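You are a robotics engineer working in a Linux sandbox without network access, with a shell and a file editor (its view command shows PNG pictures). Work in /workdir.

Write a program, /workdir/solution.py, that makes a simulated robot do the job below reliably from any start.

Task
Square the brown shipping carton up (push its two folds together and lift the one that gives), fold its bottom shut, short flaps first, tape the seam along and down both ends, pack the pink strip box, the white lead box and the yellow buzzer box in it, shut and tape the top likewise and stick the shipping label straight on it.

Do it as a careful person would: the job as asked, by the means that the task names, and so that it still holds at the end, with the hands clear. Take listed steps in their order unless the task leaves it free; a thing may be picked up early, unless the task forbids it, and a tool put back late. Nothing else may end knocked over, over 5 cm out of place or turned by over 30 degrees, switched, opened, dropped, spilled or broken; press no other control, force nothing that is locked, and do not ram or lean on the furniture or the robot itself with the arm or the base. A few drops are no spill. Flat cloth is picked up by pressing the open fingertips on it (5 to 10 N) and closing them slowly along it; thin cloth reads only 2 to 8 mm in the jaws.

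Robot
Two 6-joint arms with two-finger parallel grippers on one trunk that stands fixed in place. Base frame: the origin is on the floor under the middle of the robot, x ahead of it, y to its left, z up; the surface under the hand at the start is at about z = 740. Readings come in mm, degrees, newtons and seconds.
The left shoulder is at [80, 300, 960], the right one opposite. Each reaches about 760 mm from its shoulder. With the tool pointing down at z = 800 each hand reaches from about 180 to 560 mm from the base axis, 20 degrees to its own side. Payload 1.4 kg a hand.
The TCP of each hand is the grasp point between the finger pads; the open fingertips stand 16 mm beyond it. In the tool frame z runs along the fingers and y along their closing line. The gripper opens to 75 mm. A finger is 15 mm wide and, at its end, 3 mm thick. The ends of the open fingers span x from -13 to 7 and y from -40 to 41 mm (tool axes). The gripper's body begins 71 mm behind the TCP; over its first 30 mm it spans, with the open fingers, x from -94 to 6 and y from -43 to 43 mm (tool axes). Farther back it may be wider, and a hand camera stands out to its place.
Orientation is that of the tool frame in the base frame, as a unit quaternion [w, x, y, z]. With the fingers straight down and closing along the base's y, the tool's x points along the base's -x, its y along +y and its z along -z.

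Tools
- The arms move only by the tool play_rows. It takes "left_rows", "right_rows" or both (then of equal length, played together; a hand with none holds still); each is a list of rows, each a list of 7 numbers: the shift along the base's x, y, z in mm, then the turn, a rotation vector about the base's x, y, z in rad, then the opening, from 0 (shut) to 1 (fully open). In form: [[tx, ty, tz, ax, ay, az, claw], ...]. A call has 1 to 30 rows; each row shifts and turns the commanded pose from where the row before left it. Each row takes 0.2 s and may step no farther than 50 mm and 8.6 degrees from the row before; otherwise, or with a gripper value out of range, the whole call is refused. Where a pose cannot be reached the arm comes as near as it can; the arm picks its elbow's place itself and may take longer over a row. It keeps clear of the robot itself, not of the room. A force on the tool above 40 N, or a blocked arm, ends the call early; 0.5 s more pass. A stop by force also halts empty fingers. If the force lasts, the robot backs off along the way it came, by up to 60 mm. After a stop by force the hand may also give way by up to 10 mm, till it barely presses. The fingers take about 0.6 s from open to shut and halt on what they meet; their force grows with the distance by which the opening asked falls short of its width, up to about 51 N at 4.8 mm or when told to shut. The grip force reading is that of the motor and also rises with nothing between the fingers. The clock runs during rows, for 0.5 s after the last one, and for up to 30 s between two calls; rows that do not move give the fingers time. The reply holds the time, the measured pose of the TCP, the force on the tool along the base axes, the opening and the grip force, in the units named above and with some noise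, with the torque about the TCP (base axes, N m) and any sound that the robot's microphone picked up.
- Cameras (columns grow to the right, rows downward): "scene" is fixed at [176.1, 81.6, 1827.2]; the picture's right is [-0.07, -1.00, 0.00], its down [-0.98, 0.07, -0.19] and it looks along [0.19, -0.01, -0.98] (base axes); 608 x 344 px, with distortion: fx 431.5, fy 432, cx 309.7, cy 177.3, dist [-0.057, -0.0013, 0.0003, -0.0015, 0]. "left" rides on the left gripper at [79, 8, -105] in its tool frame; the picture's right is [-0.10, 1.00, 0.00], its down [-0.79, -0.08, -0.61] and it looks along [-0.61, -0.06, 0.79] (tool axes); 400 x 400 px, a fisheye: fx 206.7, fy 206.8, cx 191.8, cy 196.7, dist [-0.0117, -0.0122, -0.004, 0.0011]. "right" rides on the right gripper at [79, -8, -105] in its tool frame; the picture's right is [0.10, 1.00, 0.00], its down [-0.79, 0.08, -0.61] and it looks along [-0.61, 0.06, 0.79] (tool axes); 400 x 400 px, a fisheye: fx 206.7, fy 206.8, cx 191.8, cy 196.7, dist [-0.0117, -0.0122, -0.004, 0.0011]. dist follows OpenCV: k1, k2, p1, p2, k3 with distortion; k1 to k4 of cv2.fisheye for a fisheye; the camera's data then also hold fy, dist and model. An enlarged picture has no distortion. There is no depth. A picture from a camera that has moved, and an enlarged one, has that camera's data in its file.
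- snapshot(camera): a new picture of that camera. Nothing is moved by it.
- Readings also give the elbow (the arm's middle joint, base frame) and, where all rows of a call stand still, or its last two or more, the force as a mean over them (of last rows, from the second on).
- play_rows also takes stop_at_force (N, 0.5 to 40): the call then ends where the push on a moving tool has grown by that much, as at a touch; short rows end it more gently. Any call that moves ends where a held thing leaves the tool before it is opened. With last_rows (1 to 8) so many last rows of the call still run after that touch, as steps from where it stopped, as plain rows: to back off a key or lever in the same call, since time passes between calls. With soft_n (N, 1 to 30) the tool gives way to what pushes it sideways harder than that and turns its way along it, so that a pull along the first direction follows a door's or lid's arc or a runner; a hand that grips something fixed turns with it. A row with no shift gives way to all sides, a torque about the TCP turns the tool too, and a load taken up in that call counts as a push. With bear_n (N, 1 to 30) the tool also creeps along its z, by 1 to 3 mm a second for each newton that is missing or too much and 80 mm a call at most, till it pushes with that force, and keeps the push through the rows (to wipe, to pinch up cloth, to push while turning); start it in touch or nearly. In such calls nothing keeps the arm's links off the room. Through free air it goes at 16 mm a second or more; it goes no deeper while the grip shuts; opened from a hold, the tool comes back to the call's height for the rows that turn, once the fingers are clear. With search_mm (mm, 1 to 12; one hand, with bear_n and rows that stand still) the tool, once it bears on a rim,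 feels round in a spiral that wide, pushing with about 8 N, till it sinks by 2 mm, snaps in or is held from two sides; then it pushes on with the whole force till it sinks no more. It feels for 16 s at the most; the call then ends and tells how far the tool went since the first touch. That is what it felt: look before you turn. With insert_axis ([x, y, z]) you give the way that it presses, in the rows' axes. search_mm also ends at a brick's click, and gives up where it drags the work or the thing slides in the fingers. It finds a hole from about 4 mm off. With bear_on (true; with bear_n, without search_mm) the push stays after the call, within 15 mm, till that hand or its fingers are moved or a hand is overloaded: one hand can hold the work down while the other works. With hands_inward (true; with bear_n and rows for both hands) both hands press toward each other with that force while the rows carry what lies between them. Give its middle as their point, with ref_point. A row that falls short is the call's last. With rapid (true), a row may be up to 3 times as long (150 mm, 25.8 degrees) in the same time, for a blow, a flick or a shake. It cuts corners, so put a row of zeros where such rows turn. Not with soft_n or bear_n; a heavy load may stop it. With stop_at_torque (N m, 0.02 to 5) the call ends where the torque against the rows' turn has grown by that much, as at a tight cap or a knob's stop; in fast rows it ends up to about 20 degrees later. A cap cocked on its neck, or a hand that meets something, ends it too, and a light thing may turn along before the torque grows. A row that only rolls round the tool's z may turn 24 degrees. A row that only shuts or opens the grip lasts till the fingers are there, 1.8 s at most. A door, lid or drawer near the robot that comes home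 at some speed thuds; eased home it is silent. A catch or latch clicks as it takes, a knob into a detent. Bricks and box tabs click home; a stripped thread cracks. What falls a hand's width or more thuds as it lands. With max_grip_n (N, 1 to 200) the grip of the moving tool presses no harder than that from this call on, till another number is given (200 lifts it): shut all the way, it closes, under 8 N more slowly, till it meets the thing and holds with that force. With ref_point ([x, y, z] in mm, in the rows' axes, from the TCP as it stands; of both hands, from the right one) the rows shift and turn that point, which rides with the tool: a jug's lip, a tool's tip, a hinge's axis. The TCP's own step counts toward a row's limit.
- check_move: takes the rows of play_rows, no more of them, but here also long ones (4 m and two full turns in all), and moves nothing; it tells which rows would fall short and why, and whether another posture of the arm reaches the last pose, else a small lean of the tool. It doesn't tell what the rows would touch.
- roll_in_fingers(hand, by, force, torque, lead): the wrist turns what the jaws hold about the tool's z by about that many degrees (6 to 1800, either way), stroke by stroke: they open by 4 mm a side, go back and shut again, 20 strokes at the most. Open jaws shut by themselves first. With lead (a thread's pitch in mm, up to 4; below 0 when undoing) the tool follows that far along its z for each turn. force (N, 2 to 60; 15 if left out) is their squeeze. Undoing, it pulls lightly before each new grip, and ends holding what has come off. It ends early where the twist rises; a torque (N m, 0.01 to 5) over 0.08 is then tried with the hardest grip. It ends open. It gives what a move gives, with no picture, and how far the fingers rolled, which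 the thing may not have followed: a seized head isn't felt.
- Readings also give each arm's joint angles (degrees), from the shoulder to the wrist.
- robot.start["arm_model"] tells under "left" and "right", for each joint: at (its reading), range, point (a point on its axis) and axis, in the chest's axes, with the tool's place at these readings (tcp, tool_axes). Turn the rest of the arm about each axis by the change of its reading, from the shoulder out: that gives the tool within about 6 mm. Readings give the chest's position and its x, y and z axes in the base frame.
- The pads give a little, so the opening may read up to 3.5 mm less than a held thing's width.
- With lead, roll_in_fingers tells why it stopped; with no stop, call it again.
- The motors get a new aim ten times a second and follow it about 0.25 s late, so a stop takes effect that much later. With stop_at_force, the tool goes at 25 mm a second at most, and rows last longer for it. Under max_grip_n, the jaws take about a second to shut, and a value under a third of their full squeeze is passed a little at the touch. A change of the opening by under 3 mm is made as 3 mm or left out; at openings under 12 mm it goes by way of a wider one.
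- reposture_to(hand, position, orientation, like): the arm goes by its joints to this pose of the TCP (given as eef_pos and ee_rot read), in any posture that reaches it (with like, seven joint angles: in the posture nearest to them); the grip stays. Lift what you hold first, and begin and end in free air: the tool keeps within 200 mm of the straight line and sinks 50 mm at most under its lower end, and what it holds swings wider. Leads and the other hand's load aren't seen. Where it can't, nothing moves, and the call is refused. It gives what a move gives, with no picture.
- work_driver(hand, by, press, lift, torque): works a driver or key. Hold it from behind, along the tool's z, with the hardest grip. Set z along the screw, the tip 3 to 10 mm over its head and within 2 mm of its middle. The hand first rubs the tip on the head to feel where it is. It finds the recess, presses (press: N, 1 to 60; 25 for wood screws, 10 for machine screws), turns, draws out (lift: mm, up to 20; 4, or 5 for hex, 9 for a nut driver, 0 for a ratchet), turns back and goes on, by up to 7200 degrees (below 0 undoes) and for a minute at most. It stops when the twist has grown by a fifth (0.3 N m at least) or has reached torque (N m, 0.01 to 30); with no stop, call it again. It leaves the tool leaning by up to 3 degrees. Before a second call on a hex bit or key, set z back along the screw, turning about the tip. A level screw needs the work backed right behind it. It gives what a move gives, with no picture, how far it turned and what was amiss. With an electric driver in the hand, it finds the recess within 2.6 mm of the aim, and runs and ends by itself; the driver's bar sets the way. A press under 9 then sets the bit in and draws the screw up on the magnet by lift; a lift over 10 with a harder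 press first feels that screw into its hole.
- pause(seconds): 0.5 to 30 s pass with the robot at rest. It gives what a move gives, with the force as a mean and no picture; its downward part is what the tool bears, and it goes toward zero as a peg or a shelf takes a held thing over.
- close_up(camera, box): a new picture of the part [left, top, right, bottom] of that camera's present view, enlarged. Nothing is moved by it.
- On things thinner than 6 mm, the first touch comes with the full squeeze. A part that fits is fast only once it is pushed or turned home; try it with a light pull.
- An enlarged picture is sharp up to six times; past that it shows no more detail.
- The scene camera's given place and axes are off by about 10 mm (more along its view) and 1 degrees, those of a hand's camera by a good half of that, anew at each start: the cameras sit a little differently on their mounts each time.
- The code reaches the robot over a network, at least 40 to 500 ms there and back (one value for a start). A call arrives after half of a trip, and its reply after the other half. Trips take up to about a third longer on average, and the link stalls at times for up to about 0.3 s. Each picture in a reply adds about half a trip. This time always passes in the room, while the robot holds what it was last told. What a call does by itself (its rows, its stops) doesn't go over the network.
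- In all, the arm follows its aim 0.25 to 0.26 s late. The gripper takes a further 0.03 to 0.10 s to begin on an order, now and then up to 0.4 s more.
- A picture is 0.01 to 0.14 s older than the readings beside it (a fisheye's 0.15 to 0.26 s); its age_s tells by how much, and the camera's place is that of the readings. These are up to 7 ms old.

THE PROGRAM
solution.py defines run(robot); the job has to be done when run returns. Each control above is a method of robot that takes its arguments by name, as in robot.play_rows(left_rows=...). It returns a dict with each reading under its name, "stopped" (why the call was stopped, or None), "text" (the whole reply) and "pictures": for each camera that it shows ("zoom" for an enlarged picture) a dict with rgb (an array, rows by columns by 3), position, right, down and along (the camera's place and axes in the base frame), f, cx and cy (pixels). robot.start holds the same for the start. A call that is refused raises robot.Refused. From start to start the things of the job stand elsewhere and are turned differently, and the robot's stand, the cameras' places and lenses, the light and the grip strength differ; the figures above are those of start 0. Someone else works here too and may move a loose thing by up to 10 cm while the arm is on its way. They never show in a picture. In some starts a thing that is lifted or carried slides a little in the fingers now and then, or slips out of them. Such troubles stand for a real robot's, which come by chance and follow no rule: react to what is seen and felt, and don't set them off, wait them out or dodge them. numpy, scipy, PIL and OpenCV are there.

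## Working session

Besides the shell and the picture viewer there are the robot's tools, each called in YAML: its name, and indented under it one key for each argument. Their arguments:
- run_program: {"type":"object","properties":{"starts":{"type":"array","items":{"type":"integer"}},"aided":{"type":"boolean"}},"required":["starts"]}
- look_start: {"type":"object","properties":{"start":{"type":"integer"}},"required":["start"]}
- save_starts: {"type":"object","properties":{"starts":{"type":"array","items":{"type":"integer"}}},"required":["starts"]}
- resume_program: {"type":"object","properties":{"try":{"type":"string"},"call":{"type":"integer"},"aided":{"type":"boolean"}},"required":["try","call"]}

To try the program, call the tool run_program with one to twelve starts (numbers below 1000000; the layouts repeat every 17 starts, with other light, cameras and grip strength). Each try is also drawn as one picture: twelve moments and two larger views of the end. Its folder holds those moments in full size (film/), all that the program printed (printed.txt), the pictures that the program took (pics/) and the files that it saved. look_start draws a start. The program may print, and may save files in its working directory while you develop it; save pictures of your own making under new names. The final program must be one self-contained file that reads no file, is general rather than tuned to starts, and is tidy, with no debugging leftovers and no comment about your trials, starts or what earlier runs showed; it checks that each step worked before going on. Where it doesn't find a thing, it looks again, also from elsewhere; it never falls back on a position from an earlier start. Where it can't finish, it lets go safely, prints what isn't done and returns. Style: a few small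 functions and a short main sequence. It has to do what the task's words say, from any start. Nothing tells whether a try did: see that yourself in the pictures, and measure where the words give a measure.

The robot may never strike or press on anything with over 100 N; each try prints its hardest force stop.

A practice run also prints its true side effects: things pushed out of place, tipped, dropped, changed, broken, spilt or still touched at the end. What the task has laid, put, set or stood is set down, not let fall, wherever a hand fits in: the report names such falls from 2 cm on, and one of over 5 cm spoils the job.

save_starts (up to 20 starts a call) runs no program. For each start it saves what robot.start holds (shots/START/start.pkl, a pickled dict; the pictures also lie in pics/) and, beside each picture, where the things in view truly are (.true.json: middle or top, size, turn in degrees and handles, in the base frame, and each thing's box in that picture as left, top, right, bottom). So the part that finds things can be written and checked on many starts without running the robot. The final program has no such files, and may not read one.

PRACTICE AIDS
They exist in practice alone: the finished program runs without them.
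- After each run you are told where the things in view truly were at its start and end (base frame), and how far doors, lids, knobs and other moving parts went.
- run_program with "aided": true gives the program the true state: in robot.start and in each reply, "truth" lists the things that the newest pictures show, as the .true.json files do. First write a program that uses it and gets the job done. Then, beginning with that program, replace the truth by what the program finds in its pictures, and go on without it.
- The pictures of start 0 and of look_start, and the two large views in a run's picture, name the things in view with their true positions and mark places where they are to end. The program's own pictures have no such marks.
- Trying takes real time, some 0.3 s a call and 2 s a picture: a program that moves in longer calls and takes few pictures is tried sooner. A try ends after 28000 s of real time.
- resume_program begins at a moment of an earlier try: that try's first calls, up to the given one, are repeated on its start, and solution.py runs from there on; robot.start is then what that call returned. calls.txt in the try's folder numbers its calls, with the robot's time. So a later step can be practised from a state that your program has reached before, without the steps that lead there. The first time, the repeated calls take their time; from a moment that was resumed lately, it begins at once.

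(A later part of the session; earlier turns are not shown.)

run_program:
  starts: [3015,3016,3017,3018,3019,3020,3021,3022,3023,3024,3025,3026]

```text
start 3015: the program ran to its end; ended at 1367 s after 1104 calls; force stops 0; side effects: none; picture: runs/146_start3015/film.png
truly, at the start (base frame, mm): pink strip box middle [410.0, 195.0, 758.0], turned -4.0 degrees; brown shipping carton inside top [455.0, 20.0, 818.0], turned -102.0 degrees; white lead box middle [444.0, 337.0, 759.0], turned -58.0 degrees; yellow buzzer box middle [650.0, 171.0, 757.0], turned -48.0 degrees; shipping label middle [605.0, -350.0, 815.0], turned -90.0 degrees; brown shipping carton back bottom flap middle [380.0, -117.0, 751.0], turned to 0.0 degrees (shut 90.0, open 0.0); brown shipping carton back wall middle [467.0, -136.0, 751.0], turned to 178.0 degrees (shut 90.0, open 0.0); brown shipping carton front bottom flap middle [411.0, 30.0, 742.0], turned to 0.0 degrees (shut 90.0, open 0.0); brown shipping carton left bottom flap middle [422.0, 63.0, 748.0], turned to 0.0 degrees (shut 90.0, open 0.0); brown shipping carton left wall middle [505.0, 45.0, 748.0], turned to 2.0 degrees (shut 90.0, open 0.0); brown shipping carton back top flap middle [554.0, -154.0, 751.0], turned to 0.0 degrees (shut 90.0, open 0.0); brown shipping carton front top flap middle [585.0, -7.0, 742.0], turned to 0.0 degrees (shut 90.0, open 0.0); brown shipping carton left top flap middle [589.0, 28.0, 748.0], turned to 0.0 degrees (shut 90.0, open 0.0); label feeder middle [631.0, -350.0, 777.0], turned -90.0 degrees
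truly, at the end (base frame, mm): brown shipping carton middle [481.0, 40.0, 792.0], turned -83.0 degrees; shipping label middle [372.0, 22.0, 845.0], turned 7.0 degrees; brown shipping carton left top flap middle [398.0, 100.0, 839.0], turned to 89.7 degrees (shut 90.0, open 0.0); brown shipping carton left wall middle [391.0, 138.0, 792.0], turned to 87.4 degrees (shut 90.0, open 0.0); red tape gun middle [493.0, -481.0, 769.0], turned 9.0 degrees; brown shipping carton right top flap middle [413.0, -46.0, 839.0], turned to 89.7 degrees (shut 90.0, open 0.0); brown shipping carton right wall middle [420.0, -84.0, 792.0], turned to 87.4 degrees (shut 90.0, open 0.0); brown shipping carton back top flap middle [368.0, 19.0, 843.0], turned to 90.0 degrees (shut 90.0, open 0.0); label feeder middle [630.0, -350.0, 777.0], turned -90.0 degrees; brown shipping carton front top flap middle [443.0, 35.0, 843.0], turned to 90.0 degrees (shut 90.0, open 0.0); brown shipping carton back wall middle [330.0, 14.0, 792.0], turned to 92.6 degrees (shut 90.0, open 0.0)
truly, parts that move: brown shipping carton back bottom flap turns from 90 (shut) to 0 (open) degrees: 0 at the start, -4.3 to 90.3 on the way, 90 at the end; brown shipping carton back wall turns from 90 (shut) to 0 (open) degrees: 178 at the start, 63.4 to 178 on the way, 92.6 at the end; brown shipping carton front bottom flap turns from 90 (shut) to 0 (open) degrees: 0 at the start, -1.9 to 90.3 on the way, 90 at the end; brown shipping carton left bottom flap turns from 90 (shut) to 0 (open) degrees: 0 at the start, 0 to 121.1 on the way, 89.7 at the end; brown shipping carton left wall turns from 90 (shut) to 0 (open) degrees: 2 at the start, 2 to 116.6 on the way, 87.4 at the end; brown shipping carton back top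 flap turns from 90 (shut) to 0 (open) degrees: 0 at the start, -2.7 to 90.3 on the way, 90 at the end; brown shipping carton front top flap turns from 90 (shut) to 0 (open) degrees: 0 at the start, -5.8 to 90.3 on the way, 90 at the end; brown shipping carton left top flap turns from 90 (shut) to 0 (open) degrees: 0 at the start, -1.5 to 125.3 on the way, 89.7 at the end

start 3016: the program ran to its end; ended at 1576 s after 1380 calls; force stops 0; side effects: none; picture: runs/146_start3016/film.png
truly, at the start (base frame, mm): brown shipping carton middle [300.0, 84.0, 742.0], turned -70.0 degrees; pink strip box middle [428.0, 331.0, 758.0], turned -49.0 degrees; brown shipping carton inside top [259.0, 68.0, 818.0], turned -70.0 degrees; white lead box middle [260.0, 283.0, 759.0], turned -154.0 degrees; yellow buzzer box middle [570.0, -63.0, 757.0], turned -151.0 degrees; shipping label middle [524.0, -335.0, 815.0], turned -85.0 degrees; red tape gun middle [381.0, -492.0, 769.0], turned 3.0 degrees; brown shipping carton left top flap middle [368.0, 146.0, 748.0], turned to 0.0 degrees (shut 90.0, open 0.0); brown shipping carton left wall middle [288.0, 116.0, 748.0], turned to 2.0 degrees (shut 90.0, open 0.0); brown shipping carton front top flap middle [384.0, 114.0, 742.0], turned to 0.0 degrees (shut 90.0, open 0.0); brown shipping carton left bottom flap middle [209.0, 87.0, 748.0], turned to 0.0 degrees (shut 90.0, open 0.0); brown shipping carton front bottom flap middle [217.0, 53.0, 742.0], turned to 0.0 degrees (shut 90.0, open 0.0); label feeder middle [550.0, -333.0, 777.0], turned -85.0 degrees; brown shipping carton back top flap middle [436.0, -26.0, 751.0], turned to 0.0 degrees (shut 90.0, open 0.0); brown shipping carton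 back wall middle [353.0, -57.0, 751.0], turned to 178.0 degrees (shut 90.0, open 0.0); brown shipping carton back bottom flap middle [269.0, -88.0, 751.0], turned to 0.0 degrees (shut 90.0, open 0.0)
truly, at the end (base frame, mm): brown shipping carton middle [488.0, 19.0, 792.0], turned -85.0 degrees; shipping label middle [384.0, 16.0, 845.0], turned 4.0 degrees; red tape gun middle [382.0, -493.0, 769.0], turned 2.0 degrees; brown shipping carton left top flap middle [407.0, 84.0, 839.0], turned to 89.8 degrees (shut 90.0, open 0.0); brown shipping carton left wall middle [402.0, 122.0, 792.0], turned to 87.4 degrees (shut 90.0, open 0.0); label feeder middle [550.0, -333.0, 777.0], turned -85.0 degrees; brown shipping carton right top flap middle [416.0, -63.0, 839.0], turned to 89.8 degrees (shut 90.0, open 0.0); brown shipping carton right wall middle [420.0, -101.0, 792.0], turned to 87.4 degrees (shut 90.0, open 0.0); brown shipping carton back top flap middle [373.0, 4.0, 843.0], turned to 90.1 degrees (shut 90.0, open 0.0); brown shipping carton front top flap middle [449.0, 16.0, 843.0], turned to 90.0 degrees (shut 90.0, open 0.0); brown shipping carton back wall middle [335.0, 1.0, 792.0], turned to 92.6 degrees (shut 90.0, open 0.0)
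truly, parts that move: brown shipping carton left top flap turns from 90 (shut) to 0 (open) degrees: 0 at the start, -1.5 to 125.7 on the way, 89.8 at the end; brown shipping carton left wall turns from 90 (shut) to 0 (open) degrees: 2 at the start, 2 to 116.9 on the way, 87.4 at the end; brown shipping carton front top flap turns from 90 (shut) to 0 (open) degrees: 0 at the start, -7.4 to 90.3 on the way, 90 at the end; brown shipping carton left bottom flap turns from 90 (shut) to 0 (open) degrees: 0 at the start, 0 to 90 on the way, 89.7 at the end; brown shipping carton front bottom flap turns from 90 (shut) to 0 (open) degrees: 0 at the start, -7.7 to 90.3 on the way, 90 at the end; brown shipping carton back top flap turns from 90 (shut) to 0 (open) degrees: 0 at the start, -5.5 to 90.3 on the way, 90.1 at the end; brown shipping carton back wall turns from 90 (shut) to 0 (open) degrees: 178 at the start, 63.1 to 178 on the way, 92.6 at the end; brown shipping carton back bottom flap turns from 90 (shut) to 0 (open) degrees: 0 at the start, -7 to 90.3 on the way, 90 at the end

start 3017: the program ran to its end; ended at 1418 s after 1085 calls; force stops 0; side effects: none; picture: runs/146_start3017/film.png
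truly, at the start (base frame, mm): pink strip box middle [443.0, 120.0, 758.0], turned -47.0 degrees; brown shipping carton inside top [451.0, -77.0, 818.0], turned -121.0 degrees; white lead box middle [483.0, 330.0, 759.0], turned 63.0 degrees; yellow buzzer box middle [647.0, 233.0, 757.0], turned 43.0 degrees; shipping label middle [688.0, -386.0, 815.0], turned -82.0 degrees; brown shipping carton back bottom flap middle [337.0, -183.0, 751.0], turned to 0.0 degrees (shut 90.0, open 0.0); brown shipping carton right bottom flap middle [322.0, -216.0, 744.0], turned to -0.0 degrees (shut 90.0, open 0.0); brown shipping carton back wall middle [413.0, -228.0, 751.0], turned to 178.0 degrees (shut 90.0, open 0.0); brown shipping carton right wall middle [395.0, -259.0, 744.0], turned to 2.0 degrees (shut 90.0, open 0.0); brown shipping carton front bottom flap middle [413.0, -54.0, 742.0], turned to 0.0 degrees (shut 90.0, open 0.0); brown shipping carton left bottom flap middle [434.0, -26.0, 748.0], turned to 0.0 degrees (shut 90.0, open 0.0); brown shipping carton back top flap middle [490.0, -274.0, 751.0], turned to 0.0 degrees (shut 90.0, open 0.0); brown shipping carton right top flap middle [469.0, -302.0, 744.0], turned to -0.0 degrees (shut 90.0, open 0.0); brown shipping carton left wall middle [507.0, -69.0, 748.0], turned to 2.0 degrees (shut 90.0, open 0.0); brown shipping carton front top flap middle [566.0, -144.0, 742.0], turned to 0.0 degrees (shut 90.0, open 0.0); brown shipping carton left top flap middle [581.0, -112.0, 748.0], turned to 0.0 degrees (shut 90.0, open 0.0)
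truly, at the end (base frame, mm): brown shipping carton middle [493.0, 31.0, 792.0], turned -83.0 degrees; shipping label middle [386.0, 14.0, 845.0], turned 6.0 degrees; brown shipping carton left top flap middle [411.0, 93.0, 839.0], turned to 89.7 degrees (shut 90.0, open 0.0); brown shipping carton left wall middle [405.0, 130.0, 792.0], turned to 87.5 degrees (shut 90.0, open 0.0); red tape gun middle [485.0, -488.0, 769.0], turned -1.0 degrees; brown shipping carton right top flap middle [424.0, -54.0, 839.0], turned to 89.7 degrees (shut 90.0, open 0.0); brown shipping carton right wall middle [430.0, -92.0, 792.0], turned to 87.5 degrees (shut 90.0, open 0.0); brown shipping carton back top flap middle [380.0, 12.0, 843.0], turned to 90.0 degrees (shut 90.0, open 0.0); brown shipping carton front top flap middle [456.0, 27.0, 843.0], turned to 90.0 degrees (shut 90.0, open 0.0); brown shipping carton back wall middle [342.0, 7.0, 792.0], turned to 92.5 degrees (shut 90.0, open 0.0)
truly, parts that move: brown shipping carton back bottom flap turns from 90 (shut) to 0 (open) degrees: 0 at the start, -7.1 to 90.3 on the way, 90 at the end; brown shipping carton right bottom flap turns from 90 (shut) to 0 (open) degrees: -0 at the start, -1.3 to 126.5 on the way, 89.7 at the end; brown shipping carton back wall turns from 90 (shut) to 0 (open) degrees: 178 at the start, 61.5 to 178 on the way, 92.5 at the end; brown shipping carton right wall turns from 90 (shut) to 0 (open) degrees: 2 at the start, 2 to 118.5 on the way, 87.5 at the end; brown shipping carton front bottom flap turns from 90 (shut) to 0 (open) degrees: 0 at the start, -1.5 to 90.3 on the way, 90 at the end; brown shipping carton left bottom flap turns from 90 (shut) to 0 (open) degrees: 0 at the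 start, 0 to 118.9 on the way, 89.7 at the end; brown shipping carton back top flap turns from 90 (shut) to 0 (open) degrees: 0 at the start, -2.7 to 90.3 on the way, 90 at the end; brown shipping carton right top flap turns from 90 (shut) to 0 (open) degrees: -0 at the start, -1.2 to 125.7 on the way, 89.7 at the end

start 3018: the program ran to its end; ended at 1341 s after 1047 calls; force stops 0; side effects: none; picture: runs/146_start3018/film.png
truly, at the start (base frame, mm): brown shipping carton middle [339.0, -27.0, 742.0], turned -94.0 degrees; pink strip box middle [303.0, 176.0, 758.0], turned -9.0 degrees; brown shipping carton inside top [295.0, -24.0, 818.0], turned -94.0 degrees; white lead box middle [240.0, 327.0, 759.0], turned -108.0 degrees; yellow buzzer box middle [400.0, 366.0, 757.0], turned 80.0 degrees; shipping label middle [544.0, -361.0, 815.0], turned -96.0 degrees; brown shipping carton left bottom flap middle [257.0, 14.0, 748.0], turned to 0.0 degrees (shut 90.0, open 0.0); brown shipping carton front bottom flap middle [251.0, -21.0, 742.0], turned to 0.0 degrees (shut 90.0, open 0.0); brown shipping carton left wall middle [342.0, 8.0, 748.0], turned to 2.0 degrees (shut 90.0, open 0.0); brown shipping carton back bottom flap middle [241.0, -171.0, 751.0], turned to 0.0 degrees (shut 90.0, open 0.0); brown shipping carton back wall middle [329.0, -177.0, 751.0], turned to 178.0 degrees (shut 90.0, open 0.0); brown shipping carton left top flap middle [427.0, 2.0, 748.0], turned to 0.0 degrees (shut 90.0, open 0.0); brown shipping carton front top flap middle [428.0, -33.0, 742.0], turned to 0.0 degrees (shut 90.0, open 0.0); brown shipping carton right wall middle [327.0, -212.0, 744.0], turned to 2.0 degrees (shut 90.0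, open 0.0); brown shipping carton back top flap middle [418.0, -183.0, 751.0], turned to 0.0 degrees (shut 90.0, open 0.0); brown shipping carton right top flap middle [412.0, -218.0, 744.0], turned to -0.0 degrees (shut 90.0, open 0.0)
truly, at the end (base frame, mm): brown shipping carton middle [463.0, 16.0, 792.0], turned -80.0 degrees; shipping label middle [361.0, -2.0, 845.0], turned 9.0 degrees; red tape gun middle [336.0, -491.0, 769.0], turned 24.0 degrees; brown shipping carton left top flap middle [376.0, 72.0, 839.0], turned to 89.7 degrees (shut 90.0, open 0.0); brown shipping carton left wall middle [367.0, 109.0, 792.0], turned to 87.4 degrees (shut 90.0, open 0.0); brown shipping carton right top flap middle [400.0, -74.0, 839.0], turned to 89.7 degrees (shut 90.0, open 0.0); brown shipping carton right wall middle [408.0, -111.0, 792.0], turned to 87.4 degrees (shut 90.0, open 0.0); label feeder middle [570.0, -364.0, 777.0], turned -96.0 degrees; brown shipping carton front top flap middle [425.0, 9.0, 843.0], turned to 90.0 degrees (shut 90.0, open 0.0); brown shipping carton back top flap middle [350.0, -11.0, 843.0], turned to 90.0 degrees (shut 90.0, open 0.0); brown shipping carton back wall middle [313.0, -18.0, 792.0], turned to 92.6 degrees (shut 90.0, open 0.0)
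truly, parts that move: brown shipping carton left bottom flap turns from 90 (shut) to 0 (open) degrees: 0 at the start, 0 to 105.9 on the way, 89.7 at the end; brown shipping carton front bottom flap turns from 90 (shut) to 0 (open) degrees: 0 at the start, -3.1 to 90.3 on the way, 89.9 at the end; brown shipping carton left wall turns from 90 (shut) to 0 (open) degrees: 2 at the start, 2 to 116.3 on the way, 87.4 at the end; brown shipping carton back bottom flap turns from 90 (shut) to 0 (open) degrees: 0 at the start, -6.6 to 90.3 on the way, 90 at the end; brown shipping carton back wall turns from 90 (shut) to 0 (open) degrees: 178 at the start, 63.7 to 178 on the way, 92.6 at the end; brown shipping carton left top flap turns from 90 (shut) to 0 (open) degrees: 0 at the start, -1.5 to 125.2 on the way, 89.7 at the end; brown shipping carton front top flap turns from 90 (shut) to 0 (open) degrees: 0 at the start, -7 to 90.3 on the way, 90 at the end; brown shipping carton right wall turns from 90 (shut) to 0 (open) degrees: 2 at the start, 2 to 116.3 on the way, 87.4 at the end

start 3019: the program ran to its end; ended at 804 s after 628 calls; force stops 0; side effects: none; picture: runs/146_start3019/film.png
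truly, at the start (base frame, mm): brown shipping carton middle [445.0, 8.0, 742.0], turned -76.0 degrees; pink strip box middle [524.0, 225.0, 758.0], turned -31.0 degrees; brown shipping carton inside top [401.0, -2.0, 818.0], turned -76.0 degrees; white lead box middle [431.0, 377.0, 759.0], turned -73.0 degrees; yellow buzzer box middle [580.0, 341.0, 757.0], turned -178.0 degrees; shipping label middle [695.0, -282.0, 815.0], turned -94.0 degrees; brown shipping carton left bottom flap middle [354.0, 23.0, 748.0], turned to 0.0 degrees (shut 90.0, open 0.0); brown shipping carton front bottom flap middle [358.0, -12.0, 742.0], turned to 0.0 degrees (shut 90.0, open 0.0); brown shipping carton back bottom flap middle [394.0, -158.0, 751.0], turned to 0.0 degrees (shut 90.0, open 0.0); brown shipping carton left wall middle [436.0, 43.0, 748.0], turned to 2.0 degrees (shut 90.0, open 0.0); brown shipping carton right bottom flap middle [406.0, -191.0, 744.0], turned to -0.0 degrees (shut 90.0, open 0.0); brown shipping carton back wall middle [480.0, -137.0, 751.0], turned to 178.0 degrees (shut 90.0, open 0.0); brown shipping carton right wall middle [488.0, -172.0, 744.0], turned to 2.0 degrees (shut 90.0, open 0.0); brown shipping carton left top flap middle [519.0, 63.0, 748.0], turned to 0.0 degrees (shut 90.0, open 0.0); brown shipping carton front top flap middle [531.0, 29.0, 742.0], turned to 0.0 degrees (shut 90.0, open 0.0); brown shipping carton back top flap middle [566.0, -116.0, 751.0], turned to 0.0 degrees (shut 90.0, open 0.0)
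truly, at the end (base frame, mm): brown shipping carton middle [336.0, -39.0, 866.0], turned -94.0 degrees; brown shipping carton inside top [413.0, -45.0, 911.0], turned -94.0 degrees; shipping label middle [695.0, -282.0, 815.0], turned -94.0 degrees; brown shipping carton right wall middle [404.0, -160.0, 866.0], turned to 87.2 degrees (shut 90.0, open 0.0); brown shipping carton right bottom flap middle [408.0, -122.0, 917.0], turned to 84.0 degrees (shut 90.0, open 0.0); brown shipping carton left bottom flap middle [418.0, 39.0, 943.0], turned to 39.1 degrees (shut 90.0, open 0.0); brown shipping carton front bottom flap middle [335.0, -39.0, 955.0], turned to -1.5 degrees (shut 90.0, open 0.0); brown shipping carton left wall middle [421.0, 63.0, 866.0], turned to 87.2 degrees (shut 90.0, open 0.0); red tape gun middle [464.0, -455.0, 769.0], turned 13.0 degrees; brown shipping carton right top flap middle [404.0, -160.0, 781.0], turned to 0.0 degrees (shut 90.0, open 0.0); brown shipping carton back bottom flap middle [493.0, -58.0, 955.0], turned to -5.6 degrees (shut 90.0, open 0.0); brown shipping carton left top flap middle [421.0, 64.0, 781.0], turned to -0.9 degrees (shut 90.0, open 0.0); brown shipping carton back wall middle [489.0, -58.0, 866.0], turned to 92.8 degrees (shut 90.0, open 0.0); brown shipping carton front top flap middle [335.0, -39.0, 778.0], turned to -1.2 degrees (shut 90.0, open 0.0)
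truly, parts that move: brown shipping carton left bottom flap turns from 90 (shut) to 0 (open) degrees: 0 at the start, 0 to 73.7 on the way, 39.1 at the end; brown shipping carton front bottom flap turns from 90 (shut) to 0 (open) degrees: 0 at the start, -7.7 to 0.1 on the way, -1.5 at the end; brown shipping carton back bottom flap turns from 90 (shut) to 0 (open) degrees: 0 at the start, -14.4 to 1 on the way, -5.6 at the end; brown shipping carton left wall turns from 90 (shut) to 0 (open) degrees: 2 at the start, 2 to 115 on the way, 87.2 at the end; brown shipping carton right bottom flap turns from 90 (shut) to 0 (open) degrees: -0 at the start, -0 to 133.6 on the way, 84 at the end; brown shipping carton back wall turns from 90 (shut) to 0 (open) degrees: 178 at the start, 65 to 178 on the way, 92.8 at the end; brown shipping carton right wall turns from 90 (shut) to 0 (open) degrees: 2 at the start, 2 to 115 on the way, 87.2 at the end; brown shipping carton left top flap turns from 90 (shut) to 0 (open) degrees: 0 at the start, -1.3 to 0 on the way, -0.9 at the end
Stopped, as the short flaps do not go down. Not done: folding the bottom's long flaps, taping the bottom, turning the carton over, packing the boxes, folding the top's short flaps, folding the top's long flaps, taping the top, putting the tape gun back, sticking the label on, drawing the hands back.

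start 3020: the program ran to its end; ended at 1806 s after 1121 calls; force stops 0; side effects: none; picture: runs/146_start3020/film.png
truly, at the start (base frame, mm): pink strip box middle [435.0, 272.0, 758.0], turned 74.0 degrees; brown shipping carton inside top [325.0, -5.0, 818.0], turned -90.0 degrees; white lead box middle [253.0, 295.0, 759.0], turned 25.0 degrees; yellow buzzer box middle [550.0, 146.0, 757.0], turned 58.0 degrees; shipping label middle [505.0, -350.0, 815.0], turned -90.0 degrees; brown shipping carton back bottom flap middle [281.0, -155.0, 751.0], turned to 0.0 degrees (shut 90.0, open 0.0); brown shipping carton back wall middle [370.0, -155.0, 751.0], turned to 178.0 degrees (shut 90.0, open 0.0); brown shipping carton front bottom flap middle [281.0, -5.0, 742.0], turned to 0.0 degrees (shut 90.0, open 0.0); brown shipping carton left bottom flap middle [285.0, 30.0, 748.0], turned to 0.0 degrees (shut 90.0, open 0.0); brown shipping carton back top flap middle [459.0, -155.0, 751.0], turned to 0.0 degrees (shut 90.0, open 0.0); brown shipping carton left wall middle [370.0, 30.0, 748.0], turned to 2.0 degrees (shut 90.0, open 0.0); brown shipping carton front top flap middle [459.0, -5.0, 742.0], turned to 0.0 degrees (shut 90.0, open 0.0); brown shipping carton left top flap middle [455.0, 30.0, 748.0], turned to 0.0 degrees (shut 90.0, open 0.0); label feeder middle [531.0, -350.0, 777.0], turned -90.0 degrees; red tape gun middle [394.0, -476.0, 769.0], turned 10.0 degrees; leaflet middle [719.0, -30.0, 873.0], turned -90.0 degrees
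truly, at the end (base frame, mm): brown shipping carton middle [496.0, 11.0, 792.0], turned -88.0 degrees; shipping label middle [386.0, 5.0, 845.0], turned 1.0 degrees; red tape gun middle [394.0, -475.0, 769.0], turned 9.0 degrees; brown shipping carton left top flap middle [418.0, 79.0, 839.0], turned to 89.7 degrees (shut 90.0, open 0.0); brown shipping carton left wall middle [415.0, 117.0, 792.0], turned to 87.4 degrees (shut 90.0, open 0.0); label feeder middle [531.0, -350.0, 777.0], turned -90.0 degrees; brown shipping carton right top flap middle [421.0, -69.0, 839.0], turned to 89.7 degrees (shut 90.0, open 0.0); brown shipping carton right wall middle [424.0, -107.0, 792.0], turned to 87.4 degrees (shut 90.0, open 0.0); brown shipping carton back top flap middle [381.0, 0.0, 843.0], turned to 90.0 degrees (shut 90.0, open 0.0); brown shipping carton front top flap middle [458.0, 10.0, 843.0], turned to 90.0 degrees (shut 90.0, open 0.0); brown shipping carton back wall middle [343.0, -1.0, 792.0], turned to 92.6 degrees (shut 90.0, open 0.0)
truly, parts that move: brown shipping carton back bottom flap turns from 90 (shut) to 0 (open) degrees: 0 at the start, -6.9 to 90.3 on the way, 90 at the end; brown shipping carton back wall turns from 90 (shut) to 0 (open) degrees: 178 at the start, 59.3 to 178 on the way, 92.6 at the end; brown shipping carton front bottom flap turns from 90 (shut) to 0 (open) degrees: 0 at the start, -0.8 to 90.3 on the way, 90 at the end; brown shipping carton left bottom flap turns from 90 (shut) to 0 (open) degrees: 0 at the start, 0 to 114.9 on the way, 89.7 at the end; brown shipping carton back top flap turns from 90 (shut) to 0 (open) degrees: 0 at the start, -2.9 to 90.3 on the way, 90 at the end; brown shipping carton left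 wall turns from 90 (shut) to 0 (open) degrees: 2 at the start, 2 to 120.7 on the way, 87.4 at the end; brown shipping carton front top flap turns from 90 (shut) to 0 (open) degrees: 0 at the start, -7.3 to 90.3 on the way, 90 at the end; brown shipping carton left top flap turns from 90 (shut) to 0 (open) degrees: 0 at the start, -2.2 to 125.3 on the way, 89.7 at the end

start 3021: the program ran to its end; ended at 1519 s after 1164 calls; force stops 0; side effects: none; picture: runs/146_start3021/film.png
truly, at the start (base frame, mm): pink strip box middle [338.0, 217.0, 758.0], turned 178.0 degrees; brown shipping carton inside top [368.0, 3.0, 818.0], turned -93.0 degrees; white lead box middle [453.0, 308.0, 759.0], turned 11.0 degrees; yellow buzzer box middle [617.0, 151.0, 757.0], turned -45.0 degrees; shipping label middle [605.0, -335.0, 815.0], turned -83.0 degrees; brown shipping carton back bottom flap middle [315.0, -144.0, 751.0], turned to 0.0 degrees (shut 90.0, open 0.0); brown shipping carton left bottom flap middle [329.0, 40.0, 748.0], turned to 0.0 degrees (shut 90.0, open 0.0); brown shipping carton front bottom flap middle [323.0, 5.0, 742.0], turned to 0.0 degrees (shut 90.0, open 0.0); brown shipping carton back wall middle [403.0, -149.0, 751.0], turned to 178.0 degrees (shut 90.0, open 0.0); brown shipping carton left wall middle [414.0, 35.0, 748.0], turned to 2.0 degrees (shut 90.0, open 0.0); brown shipping carton left top flap middle [499.0, 30.0, 748.0], turned to 0.0 degrees (shut 90.0, open 0.0); brown shipping carton back top flap middle [492.0, -155.0, 751.0], turned to 0.0 degrees (shut 90.0, open 0.0); brown shipping carton front top flap middle [501.0, -5.0, 742.0], turned to 0.0 degrees (shut 90.0, open 0.0)
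truly, at the end (base frame, mm): brown shipping carton middle [493.0, 18.0, 792.0], turned -85.0 degrees; shipping label middle [382.0, 7.0, 845.0], turned 5.0 degrees; brown shipping carton left top flap middle [412.0, 82.0, 839.0], turned to 89.7 degrees (shut 90.0, open 0.0); brown shipping carton left wall middle [407.0, 120.0, 792.0], turned to 87.4 degrees (shut 90.0, open 0.0); red tape gun middle [478.0, -505.0, 769.0], turned -2.0 degrees; brown shipping carton right top flap middle [421.0, -65.0, 839.0], turned to 89.7 degrees (shut 90.0, open 0.0); brown shipping carton right wall middle [426.0, -103.0, 792.0], turned to 87.4 degrees (shut 90.0, open 0.0); brown shipping carton back top flap middle [379.0, 2.0, 843.0], turned to 90.0 degrees (shut 90.0, open 0.0); brown shipping carton front top flap middle [455.0, 15.0, 843.0], turned to 90.0 degrees (shut 90.0, open 0.0); label feeder middle [631.0, -332.0, 777.0], turned -83.0 degrees; brown shipping carton back wall middle [341.0, -1.0, 792.0], turned to 92.6 degrees (shut 90.0, open 0.0)
truly, parts that move: brown shipping carton back bottom flap turns from 90 (shut) to 0 (open) degrees: 0 at the start, -6.9 to 90.3 on the way, 90 at the end; brown shipping carton left bottom flap turns from 90 (shut) to 0 (open) degrees: 0 at the start, 0 to 117.7 on the way, 89.7 at the end; brown shipping carton front bottom flap turns from 90 (shut) to 0 (open) degrees: 0 at the start, -1.5 to 90.3 on the way, 90 at the end; brown shipping carton back wall turns from 90 (shut) to 0 (open) degrees: 178 at the start, 62.7 to 178 on the way, 92.6 at the end; brown shipping carton left wall turns from 90 (shut) to 0 (open) degrees: 2 at the start, 2 to 117.3 on the way, 87.4 at the end; brown shipping carton left top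 flap turns from 90 (shut) to 0 (open) degrees: 0 at the start, -0.9 to 120.7 on the way, 89.7 at the end; brown shipping carton back top flap turns from 90 (shut) to 0 (open) degrees: 0 at the start, -3.1 to 90.3 on the way, 90 at the end; brown shipping carton front top flap turns from 90 (shut) to 0 (open) degrees: 0 at the start, -7.2 to 90.3 on the way, 90 at the end

start 3022: the program ran to its end; ended at 1443 s after 1127 calls; force stops 0; side effects: none; picture: runs/146_start3022/film.png
truly, at the start (base frame, mm): brown shipping carton middle [261.0, -80.0, 742.0], turned -80.0 degrees; pink strip box middle [332.0, 186.0, 758.0], turned 36.0 degrees; brown shipping carton inside top [217.0, -88.0, 818.0], turned -80.0 degrees; white lead box middle [229.0, 336.0, 759.0], turned 129.0 degrees; yellow buzzer box middle [455.0, 149.0, 757.0], turned -12.0 degrees; shipping label middle [543.0, -408.0, 815.0], turned -66.0 degrees; brown shipping carton back top flap middle [375.0, -212.0, 751.0], turned to 0.0 degrees (shut 90.0, open 0.0); brown shipping carton back wall middle [287.0, -228.0, 751.0], turned to 178.0 degrees (shut 90.0, open 0.0); brown shipping carton front top flap middle [348.0, -64.0, 742.0], turned to 0.0 degrees (shut 90.0, open 0.0); brown shipping carton left top flap middle [338.0, -30.0, 748.0], turned to 0.0 degrees (shut 90.0, open 0.0); brown shipping carton back bottom flap middle [200.0, -243.0, 751.0], turned to 0.0 degrees (shut 90.0, open 0.0); brown shipping carton left wall middle [254.0, -46.0, 748.0], turned to 2.0 degrees (shut 90.0, open 0.0); brown shipping carton front bottom flap middle [173.0, -96.0, 742.0], turned to 0.0 degrees (shut 90.0, open 0.0); brown shipping carton left bottom flap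 middle [171.0, -61.0, 748.0], turned to 0.0 degrees (shut 90.0, open 0.0); red tape gun middle [323.0, -478.0, 769.0], turned 3.0 degrees; label feeder middle [567.0, -397.0, 777.0], turned -66.0 degrees
truly, at the end (base frame, mm): brown shipping carton middle [504.0, 20.0, 792.0], turned -85.0 degrees; shipping label middle [398.0, 11.0, 845.0], turned 4.0 degrees; red tape gun middle [335.0, -485.0, 769.0], turned 2.0 degrees; brown shipping carton left top flap middle [422.0, 84.0, 839.0], turned to 89.7 degrees (shut 90.0, open 0.0); brown shipping carton left wall middle [417.0, 121.0, 792.0], turned to 87.5 degrees (shut 90.0, open 0.0); brown shipping carton right top flap middle [433.0, -64.0, 839.0], turned to 89.7 degrees (shut 90.0, open 0.0); label feeder middle [567.0, -397.0, 777.0], turned -66.0 degrees; brown shipping carton right wall middle [438.0, -101.0, 792.0], turned to 87.5 degrees (shut 90.0, open 0.0); brown shipping carton back top flap middle [390.0, 3.0, 843.0], turned to 90.1 degrees (shut 90.0, open 0.0); brown shipping carton front top flap middle [466.0, 17.0, 843.0], turned to 90.1 degrees (shut 90.0, open 0.0); brown shipping carton back wall middle [352.0, 0.0, 792.0], turned to 92.5 degrees (shut 90.0, open 0.0)
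truly, parts that move: brown shipping carton back top flap turns from 90 (shut) to 0 (open) degrees: 0 at the start, -2 to 90.3 on the way, 90.1 at the end; brown shipping carton back wall turns from 90 (shut) to 0 (open) degrees: 178 at the start, 61.5 to 178 on the way, 92.5 at the end; brown shipping carton front top flap turns from 90 (shut) to 0 (open) degrees: 0 at the start, -7.1 to 90.3 on the way, 90.1 at the end; brown shipping carton left top flap turns from 90 (shut) to 0 (open) degrees: 0 at the start, -1.5 to 127.4 on the way, 89.7 at the end; brown shipping carton back bottom flap turns from 90 (shut) to 0 (open) degrees: 0 at the start, -7.6 to 90.3 on the way, 90 at the end; brown shipping carton left wall turns from 90 (shut) to 0 (open) degrees: 2 at the start, 2 to 118.5 on the way, 87.5 at the end; brown shipping carton front bottom flap turns from 90 (shut) to 0 (open) degrees: 0 at the start, -1.4 to 90.3 on the way, 90 at the end; brown shipping carton left bottom flap turns from 90 (shut) to 0 (open) degrees: 0 at the start, 0 to 111.8 on the way, 89.7 at the end

start 3023: the program ran to its end; ended at 1342 s after 1105 calls; force stops 0; side effects: none; picture: runs/146_start3023/film.png
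truly, at the start (base frame, mm): pink strip box middle [557.0, -39.0, 758.0], turned 89.0 degrees; brown shipping carton inside top [320.0, -107.0, 818.0], turned -83.0 degrees; white lead box middle [389.0, 237.0, 759.0], turned 34.0 degrees; yellow buzzer box middle [328.0, 114.0, 757.0], turned 42.0 degrees; shipping label middle [594.0, -382.0, 815.0], turned -115.0 degrees; brown shipping carton back wall middle [383.0, -251.0, 751.0], turned to 178.0 degrees (shut 90.0, open 0.0); brown shipping carton back bottom flap middle [295.0, -261.0, 751.0], turned to 0.0 degrees (shut 90.0, open 0.0); brown shipping carton front bottom flap middle [276.0, -113.0, 742.0], turned to 0.0 degrees (shut 90.0, open 0.0); brown shipping carton back top flap middle [471.0, -240.0, 751.0], turned to 0.0 degrees (shut 90.0, open 0.0); brown shipping carton left wall middle [360.0, -67.0, 748.0], turned to 2.0 degrees (shut 90.0, open 0.0); brown shipping carton left bottom flap middle [276.0, -77.0, 748.0], turned to 0.0 degrees (shut 90.0, open 0.0); brown shipping carton front top flap middle [453.0, -91.0, 742.0], turned to 0.0 degrees (shut 90.0, open 0.0); brown shipping carton left top flap middle [445.0, -57.0, 748.0], turned to 0.0 degrees (shut 90.0, open 0.0); label feeder middle [617.0, -393.0, 777.0], turned -115.0 degrees; leaflet middle [726.0, -84.0, 873.0], turned -93.0 degrees; red tape gun middle [479.0, -562.0, 769.0], turned 4.0 degrees
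truly, at the end (base frame, mm): brown shipping carton middle [484.0, 43.0, 792.0], turned -83.0 degrees; shipping label middle [375.0, 32.0, 845.0], turned 7.0 degrees; brown shipping carton left top flap middle [400.0, 104.0, 839.0], turned to 89.8 degrees (shut 90.0, open 0.0); brown shipping carton left wall middle [394.0, 141.0, 792.0], turned to 87.4 degrees (shut 90.0, open 0.0); brown shipping carton right top flap middle [416.0, -43.0, 839.0], turned to 89.8 degrees (shut 90.0, open 0.0); brown shipping carton right wall middle [422.0, -81.0, 792.0], turned to 87.4 degrees (shut 90.0, open 0.0); red tape gun middle [480.0, -568.0, 769.0], turned 3.0 degrees; brown shipping carton back top flap middle [370.0, 22.0, 843.0], turned to 90.1 degrees (shut 90.0, open 0.0); label feeder middle [617.0, -393.0, 777.0], turned -115.0 degrees; brown shipping carton front top flap middle [446.0, 39.0, 843.0], turned to 90.1 degrees (shut 90.0, open 0.0); brown shipping carton back wall middle [332.0, 18.0, 792.0], turned to 92.6 degrees (shut 90.0, open 0.0)
truly, parts that move: brown shipping carton back wall turns from 90 (shut) to 0 (open) degrees: 178 at the start, 63.5 to 178 on the way, 92.6 at the end; brown shipping carton back bottom flap turns from 90 (shut) to 0 (open) degrees: 0 at the start, -6.9 to 90.3 on the way, 90 at the end; brown shipping carton front bottom flap turns from 90 (shut) to 0 (open) degrees: 0 at the start, -3 to 90.3 on the way, 90 at the end; brown shipping carton back top flap turns from 90 (shut) to 0 (open) degrees: 0 at the start, -4.8 to 90.3 on the way, 90.1 at the end; brown shipping carton left wall turns from 90 (shut) to 0 (open) degrees: 2 at the start, 2 to 116.5 on the way, 87.4 at the end; brown shipping carton left bottom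 flap turns from 90 (shut) to 0 (open) degrees: 0 at the start, 0 to 90 on the way, 89.7 at the end; brown shipping carton front top flap turns from 90 (shut) to 0 (open) degrees: 0 at the start, -7.5 to 90.3 on the way, 90.1 at the end; brown shipping carton left top flap turns from 90 (shut) to 0 (open) degrees: 0 at the start, -1.6 to 123.8 on the way, 89.8 at the end

start 3024: the program ran to its end; ended at 1359 s after 1082 calls; force stops 0; side effects: none; picture: runs/146_start3024/film.png
truly, at the start (base frame, mm): brown shipping carton middle [349.0, 8.0, 742.0], turned -122.0 degrees; pink strip box middle [366.0, 252.0, 758.0], turned 144.0 degrees; brown shipping carton inside top [311.0, 31.0, 818.0], turned -122.0 degrees; white lead box middle [220.0, 367.0, 759.0], turned -120.0 degrees; yellow buzzer box middle [423.0, 382.0, 757.0], turned 95.0 degrees; shipping label middle [460.0, -293.0, 815.0], turned -90.0 degrees; brown shipping carton back bottom flap middle [195.0, -73.0, 751.0], turned to 0.0 degrees (shut 90.0, open 0.0); brown shipping carton back wall middle [271.0, -120.0, 751.0], turned to 178.0 degrees (shut 90.0, open 0.0); brown shipping carton front bottom flap middle [273.0, 54.0, 742.0], turned to 0.0 degrees (shut 90.0, open 0.0); brown shipping carton left bottom flap middle [295.0, 82.0, 748.0], turned to 0.0 degrees (shut 90.0, open 0.0); brown shipping carton left wall middle [367.0, 38.0, 748.0], turned to 2.0 degrees (shut 90.0, open 0.0); brown shipping carton back top flap middle [346.0, -166.0, 751.0], turned to 0.0 degrees (shut 90.0, open 0.0); brown shipping carton front top flap middle [425.0, -39.0, 742.0], turned to 0.0 degrees (shut 90.0, open 0.0); brown shipping carton left top flap middle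 [440.0, -7.0, 748.0], turned to 0.0 degrees (shut 90.0, open 0.0); label feeder middle [486.0, -292.0, 777.0], turned -90.0 degrees
truly, at the end (base frame, mm): brown shipping carton middle [490.0, 15.0, 792.0], turned -88.0 degrees; shipping label middle [383.0, 7.0, 845.0], turned 1.0 degrees; red tape gun middle [348.0, -436.0, 769.0], turned -3.0 degrees; label feeder middle [486.0, -292.0, 777.0], turned -90.0 degrees; brown shipping carton left top flap middle [412.0, 82.0, 839.0], turned to 89.7 degrees (shut 90.0, open 0.0); brown shipping carton left wall middle [409.0, 120.0, 792.0], turned to 87.4 degrees (shut 90.0, open 0.0); brown shipping carton right top flap middle [415.0, -65.0, 839.0], turned to 89.7 degrees (shut 90.0, open 0.0); brown shipping carton right wall middle [418.0, -103.0, 792.0], turned to 87.4 degrees (shut 90.0, open 0.0); brown shipping carton back top flap middle [375.0, 4.0, 843.0], turned to 90.0 degrees (shut 90.0, open 0.0); brown shipping carton front top flap middle [452.0, 13.0, 843.0], turned to 90.0 degrees (shut 90.0, open 0.0); brown shipping carton back wall middle [337.0, 2.0, 792.0], turned to 92.6 degrees (shut 90.0, open 0.0)
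truly, parts that move: brown shipping carton back bottom flap turns from 90 (shut) to 0 (open) degrees: 0 at the start, -6.2 to 90.3 on the way, 90 at the end; brown shipping carton back wall turns from 90 (shut) to 0 (open) degrees: 178 at the start, 60.2 to 178 on the way, 92.6 at the end; brown shipping carton front bottom flap turns from 90 (shut) to 0 (open) degrees: 0 at the start, -1 to 90.3 on the way, 90 at the end; brown shipping carton left bottom flap turns from 90 (shut) to 0 (open) degrees: 0 at the start, 0 to 118.8 on the way, 89.7 at the end; brown shipping carton left wall turns from 90 (shut) to 0 (open) degrees: 2 at the start, 2 to 119.8 on the way, 87.4 at the end; brown shipping carton back top flap turns from 90 (shut) to 0 (open) degrees: 0 at the start, -2.3 to 90.3 on the way, 90 at the end; brown shipping carton front top flap turns from 90 (shut) to 0 (open) degrees: 0 at the start, -7.2 to 90.3 on the way, 90 at the end; brown shipping carton left top flap turns from 90 (shut) to 0 (open) degrees: 0 at the start, -1.5 to 124.1 on the way, 89.7 at the end

start 3025: the program ran to its end; ended at 1621 s after 1219 calls; force stops 0; side effects: none; picture: runs/146_start3025/film.png
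truly, at the start (base frame, mm): pink strip box middle [240.0, 113.0, 758.0], turned -9.0 degrees; brown shipping carton inside top [403.0, -188.0, 818.0], turned -177.0 degrees; white lead box middle [399.0, 237.0, 759.0], turned 1.0 degrees; yellow buzzer box middle [512.0, 153.0, 757.0], turned 44.0 degrees; shipping label middle [455.0, -450.0, 815.0], turned -90.0 degrees; brown shipping carton back wall middle [255.0, -240.0, 751.0], turned to 178.0 degrees (shut 90.0, open 0.0); brown shipping carton back top flap middle [259.0, -328.0, 751.0], turned to 0.0 degrees (shut 90.0, open 0.0); brown shipping carton back bottom flap middle [251.0, -151.0, 751.0], turned to 0.0 degrees (shut 90.0, open 0.0); brown shipping carton front top flap middle [409.0, -322.0, 742.0], turned to 0.0 degrees (shut 90.0, open 0.0); brown shipping carton left wall middle [440.0, -231.0, 748.0], turned to 2.0 degrees (shut 90.0, open 0.0); brown shipping carton left top flap middle [444.0, -316.0, 748.0], turned to 0.0 degrees (shut 90.0, open 0.0); brown shipping carton front bottom flap middle [401.0, -144.0, 742.0], turned to 0.0 degrees (shut 90.0, open 0.0); brown shipping carton left bottom flap middle [436.0, -147.0, 748.0], turned to 0.0 degrees (shut 90.0, open 0.0); label feeder middle [481.0, -450.0, 777.0], turned -90.0 degrees; red tape gun middle [344.0, -576.0, 769.0], turned 10.0 degrees; leaflet middle [669.0, -130.0, 873.0], turned -90.0 degrees
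truly, at the end (base frame, mm): brown shipping carton middle [492.0, 2.0, 792.0], turned -87.0 degrees; shipping label middle [389.0, -7.0, 845.0], turned 2.0 degrees; label feeder middle [481.0, -450.0, 777.0], turned -90.0 degrees; brown shipping carton left top flap middle [412.0, 68.0, 839.0], turned to 89.7 degrees (shut 90.0, open 0.0); red tape gun middle [343.0, -577.0, 769.0], turned 10.0 degrees; brown shipping carton left wall middle [408.0, 106.0, 792.0], turned to 87.4 degrees (shut 90.0, open 0.0); brown shipping carton right top flap middle [418.0, -79.0, 839.0], turned to 89.7 degrees (shut 90.0, open 0.0); brown shipping carton right wall middle [422.0, -117.0, 792.0], turned to 87.4 degrees (shut 90.0, open 0.0); brown shipping carton back top flap middle [377.0, -11.0, 843.0], turned to 90.0 degrees (shut 90.0, open 0.0); brown shipping carton front top flap middle [454.0, 0.0, 843.0], turned to 90.0 degrees (shut 90.0, open 0.0); brown shipping carton back wall middle [339.0, -13.0, 792.0], turned to 92.6 degrees (shut 90.0, open 0.0)
truly, parts that move: brown shipping carton back wall turns from 90 (shut) to 0 (open) degrees: 178 at the start, 62.6 to 178 on the way, 92.6 at the end; brown shipping carton back top flap turns from 90 (shut) to 0 (open) degrees: 0 at the start, -7.2 to 90.3 on the way, 90 at the end; brown shipping carton back bottom flap turns from 90 (shut) to 0 (open) degrees: 0 at the start, -6.8 to 90.3 on the way, 90 at the end; brown shipping carton front top flap turns from 90 (shut) to 0 (open) degrees: 0 at the start, -7.2 to 90.3 on the way, 90 at the end; brown shipping carton left wall turns from 90 (shut) to 0 (open) degrees: 2 at the start, 2 to 117.4 on the way, 87.4 at the end; brown shipping carton left top flap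 turns from 90 (shut) to 0 (open) degrees: 0 at the start, -1.2 to 126.9 on the way, 89.7 at the end; brown shipping carton front bottom flap turns from 90 (shut) to 0 (open) degrees: 0 at the start, -4.8 to 90.3 on the way, 90 at the end; brown shipping carton left bottom flap turns from 90 (shut) to 0 (open) degrees: 0 at the start, 0 to 90 on the way, 89.7 at the end

start 3026: the program ran to its end; ended at 1305 s after 1151 calls; force stops 0; side effects: none; picture: runs/146_start3026/film.png
truly, at the start (base frame, mm): brown shipping carton middle [392.0, 86.0, 742.0], turned -87.0 degrees; pink strip box middle [420.0, 270.0, 758.0], turned 171.0 degrees; brown shipping carton inside top [348.0, 84.0, 818.0], turned -87.0 degrees; white lead box middle [317.0, 406.0, 759.0], turned -175.0 degrees; yellow buzzer box middle [477.0, 471.0, 757.0], turned 65.0 degrees; shipping label middle [613.0, -229.0, 815.0], turned -101.0 degrees; brown shipping carton back bottom flap middle [311.0, -68.0, 751.0], turned to 0.0 degrees (shut 90.0, open 0.0); brown shipping carton back wall middle [400.0, -64.0, 751.0], turned to 178.0 degrees (shut 90.0, open 0.0); brown shipping carton front bottom flap middle [303.0, 81.0, 742.0], turned to 0.0 degrees (shut 90.0, open 0.0); brown shipping carton left bottom flap middle [306.0, 117.0, 748.0], turned to 0.0 degrees (shut 90.0, open 0.0); brown shipping carton left wall middle [390.0, 121.0, 748.0], turned to 2.0 degrees (shut 90.0, open 0.0); brown shipping carton back top flap middle [489.0, -59.0, 751.0], turned to 0.0 degrees (shut 90.0, open 0.0); brown shipping carton front top flap middle [481.0, 91.0, 742.0], turned to 0.0 degrees (shut 90.0, open 0.0); brown shipping carton left top flap middle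 [475.0, 126.0, 748.0], turned to 0.0 degrees (shut 90.0, open 0.0)
truly, at the end (base frame, mm): brown shipping carton middle [483.0, 39.0, 792.0], turned -83.0 degrees; shipping label middle [622.0, -232.0, 815.0], turned -109.0 degrees; brown shipping carton left top flap middle [400.0, 100.0, 839.0], turned to 90.0 degrees (shut 90.0, open 0.0); brown shipping carton left wall middle [394.0, 138.0, 792.0], turned to 87.5 degrees (shut 90.0, open 0.0); brown shipping carton right top flap middle [415.0, -47.0, 839.0], turned to 90.0 degrees (shut 90.0, open 0.0); brown shipping carton right wall middle [421.0, -85.0, 792.0], turned to 87.5 degrees (shut 90.0, open 0.0); red tape gun middle [538.0, -388.0, 769.0], turned -10.0 degrees; brown shipping carton back top flap middle [369.0, 19.0, 843.0], turned to 90.1 degrees (shut 90.0, open 0.0); brown shipping carton front top flap middle [445.0, 34.0, 843.0], turned to 90.3 degrees (shut 90.0, open 0.0); brown shipping carton back wall middle [331.0, 14.0, 792.0], turned to 92.5 degrees (shut 90.0, open 0.0); label feeder middle [638.0, -234.0, 777.0], turned -101.0 degrees
truly, parts that move: brown shipping carton back bottom flap turns from 90 (shut) to 0 (open) degrees: 0 at the start, -14.4 to 90.3 on the way, 90 at the end; brown shipping carton back wall turns from 90 (shut) to 0 (open) degrees: 178 at the start, 63.4 to 178 on the way, 92.5 at the end; brown shipping carton front bottom flap turns from 90 (shut) to 0 (open) degrees: 0 at the start, -6.4 to 90.3 on the way, 90 at the end; brown shipping carton left bottom flap turns from 90 (shut) to 0 (open) degrees: 0 at the start, 0 to 109.9 on the way, 89.7 at the end; brown shipping carton left wall turns from 90 (shut) to 0 (open) degrees: 2 at the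 start, 2 to 116.6 on the way, 87.5 at the end; brown shipping carton back top flap turns from 90 (shut) to 0 (open) degrees: 0 at the start, -4.5 to 90.3 on the way, 90.1 at the end; brown shipping carton front top flap turns from 90 (shut) to 0 (open) degrees: 0 at the start, -8.3 to 90.3 on the way, 90.3 at the end; brown shipping carton left top flap turns from 90 (shut) to 0 (open) degrees: 0 at the start, 0 to 126.6 on the way, 90 at the end
Stopped, as the right hand cannot reach its place. Not done: sticking the label on, drawing the hands back.
```

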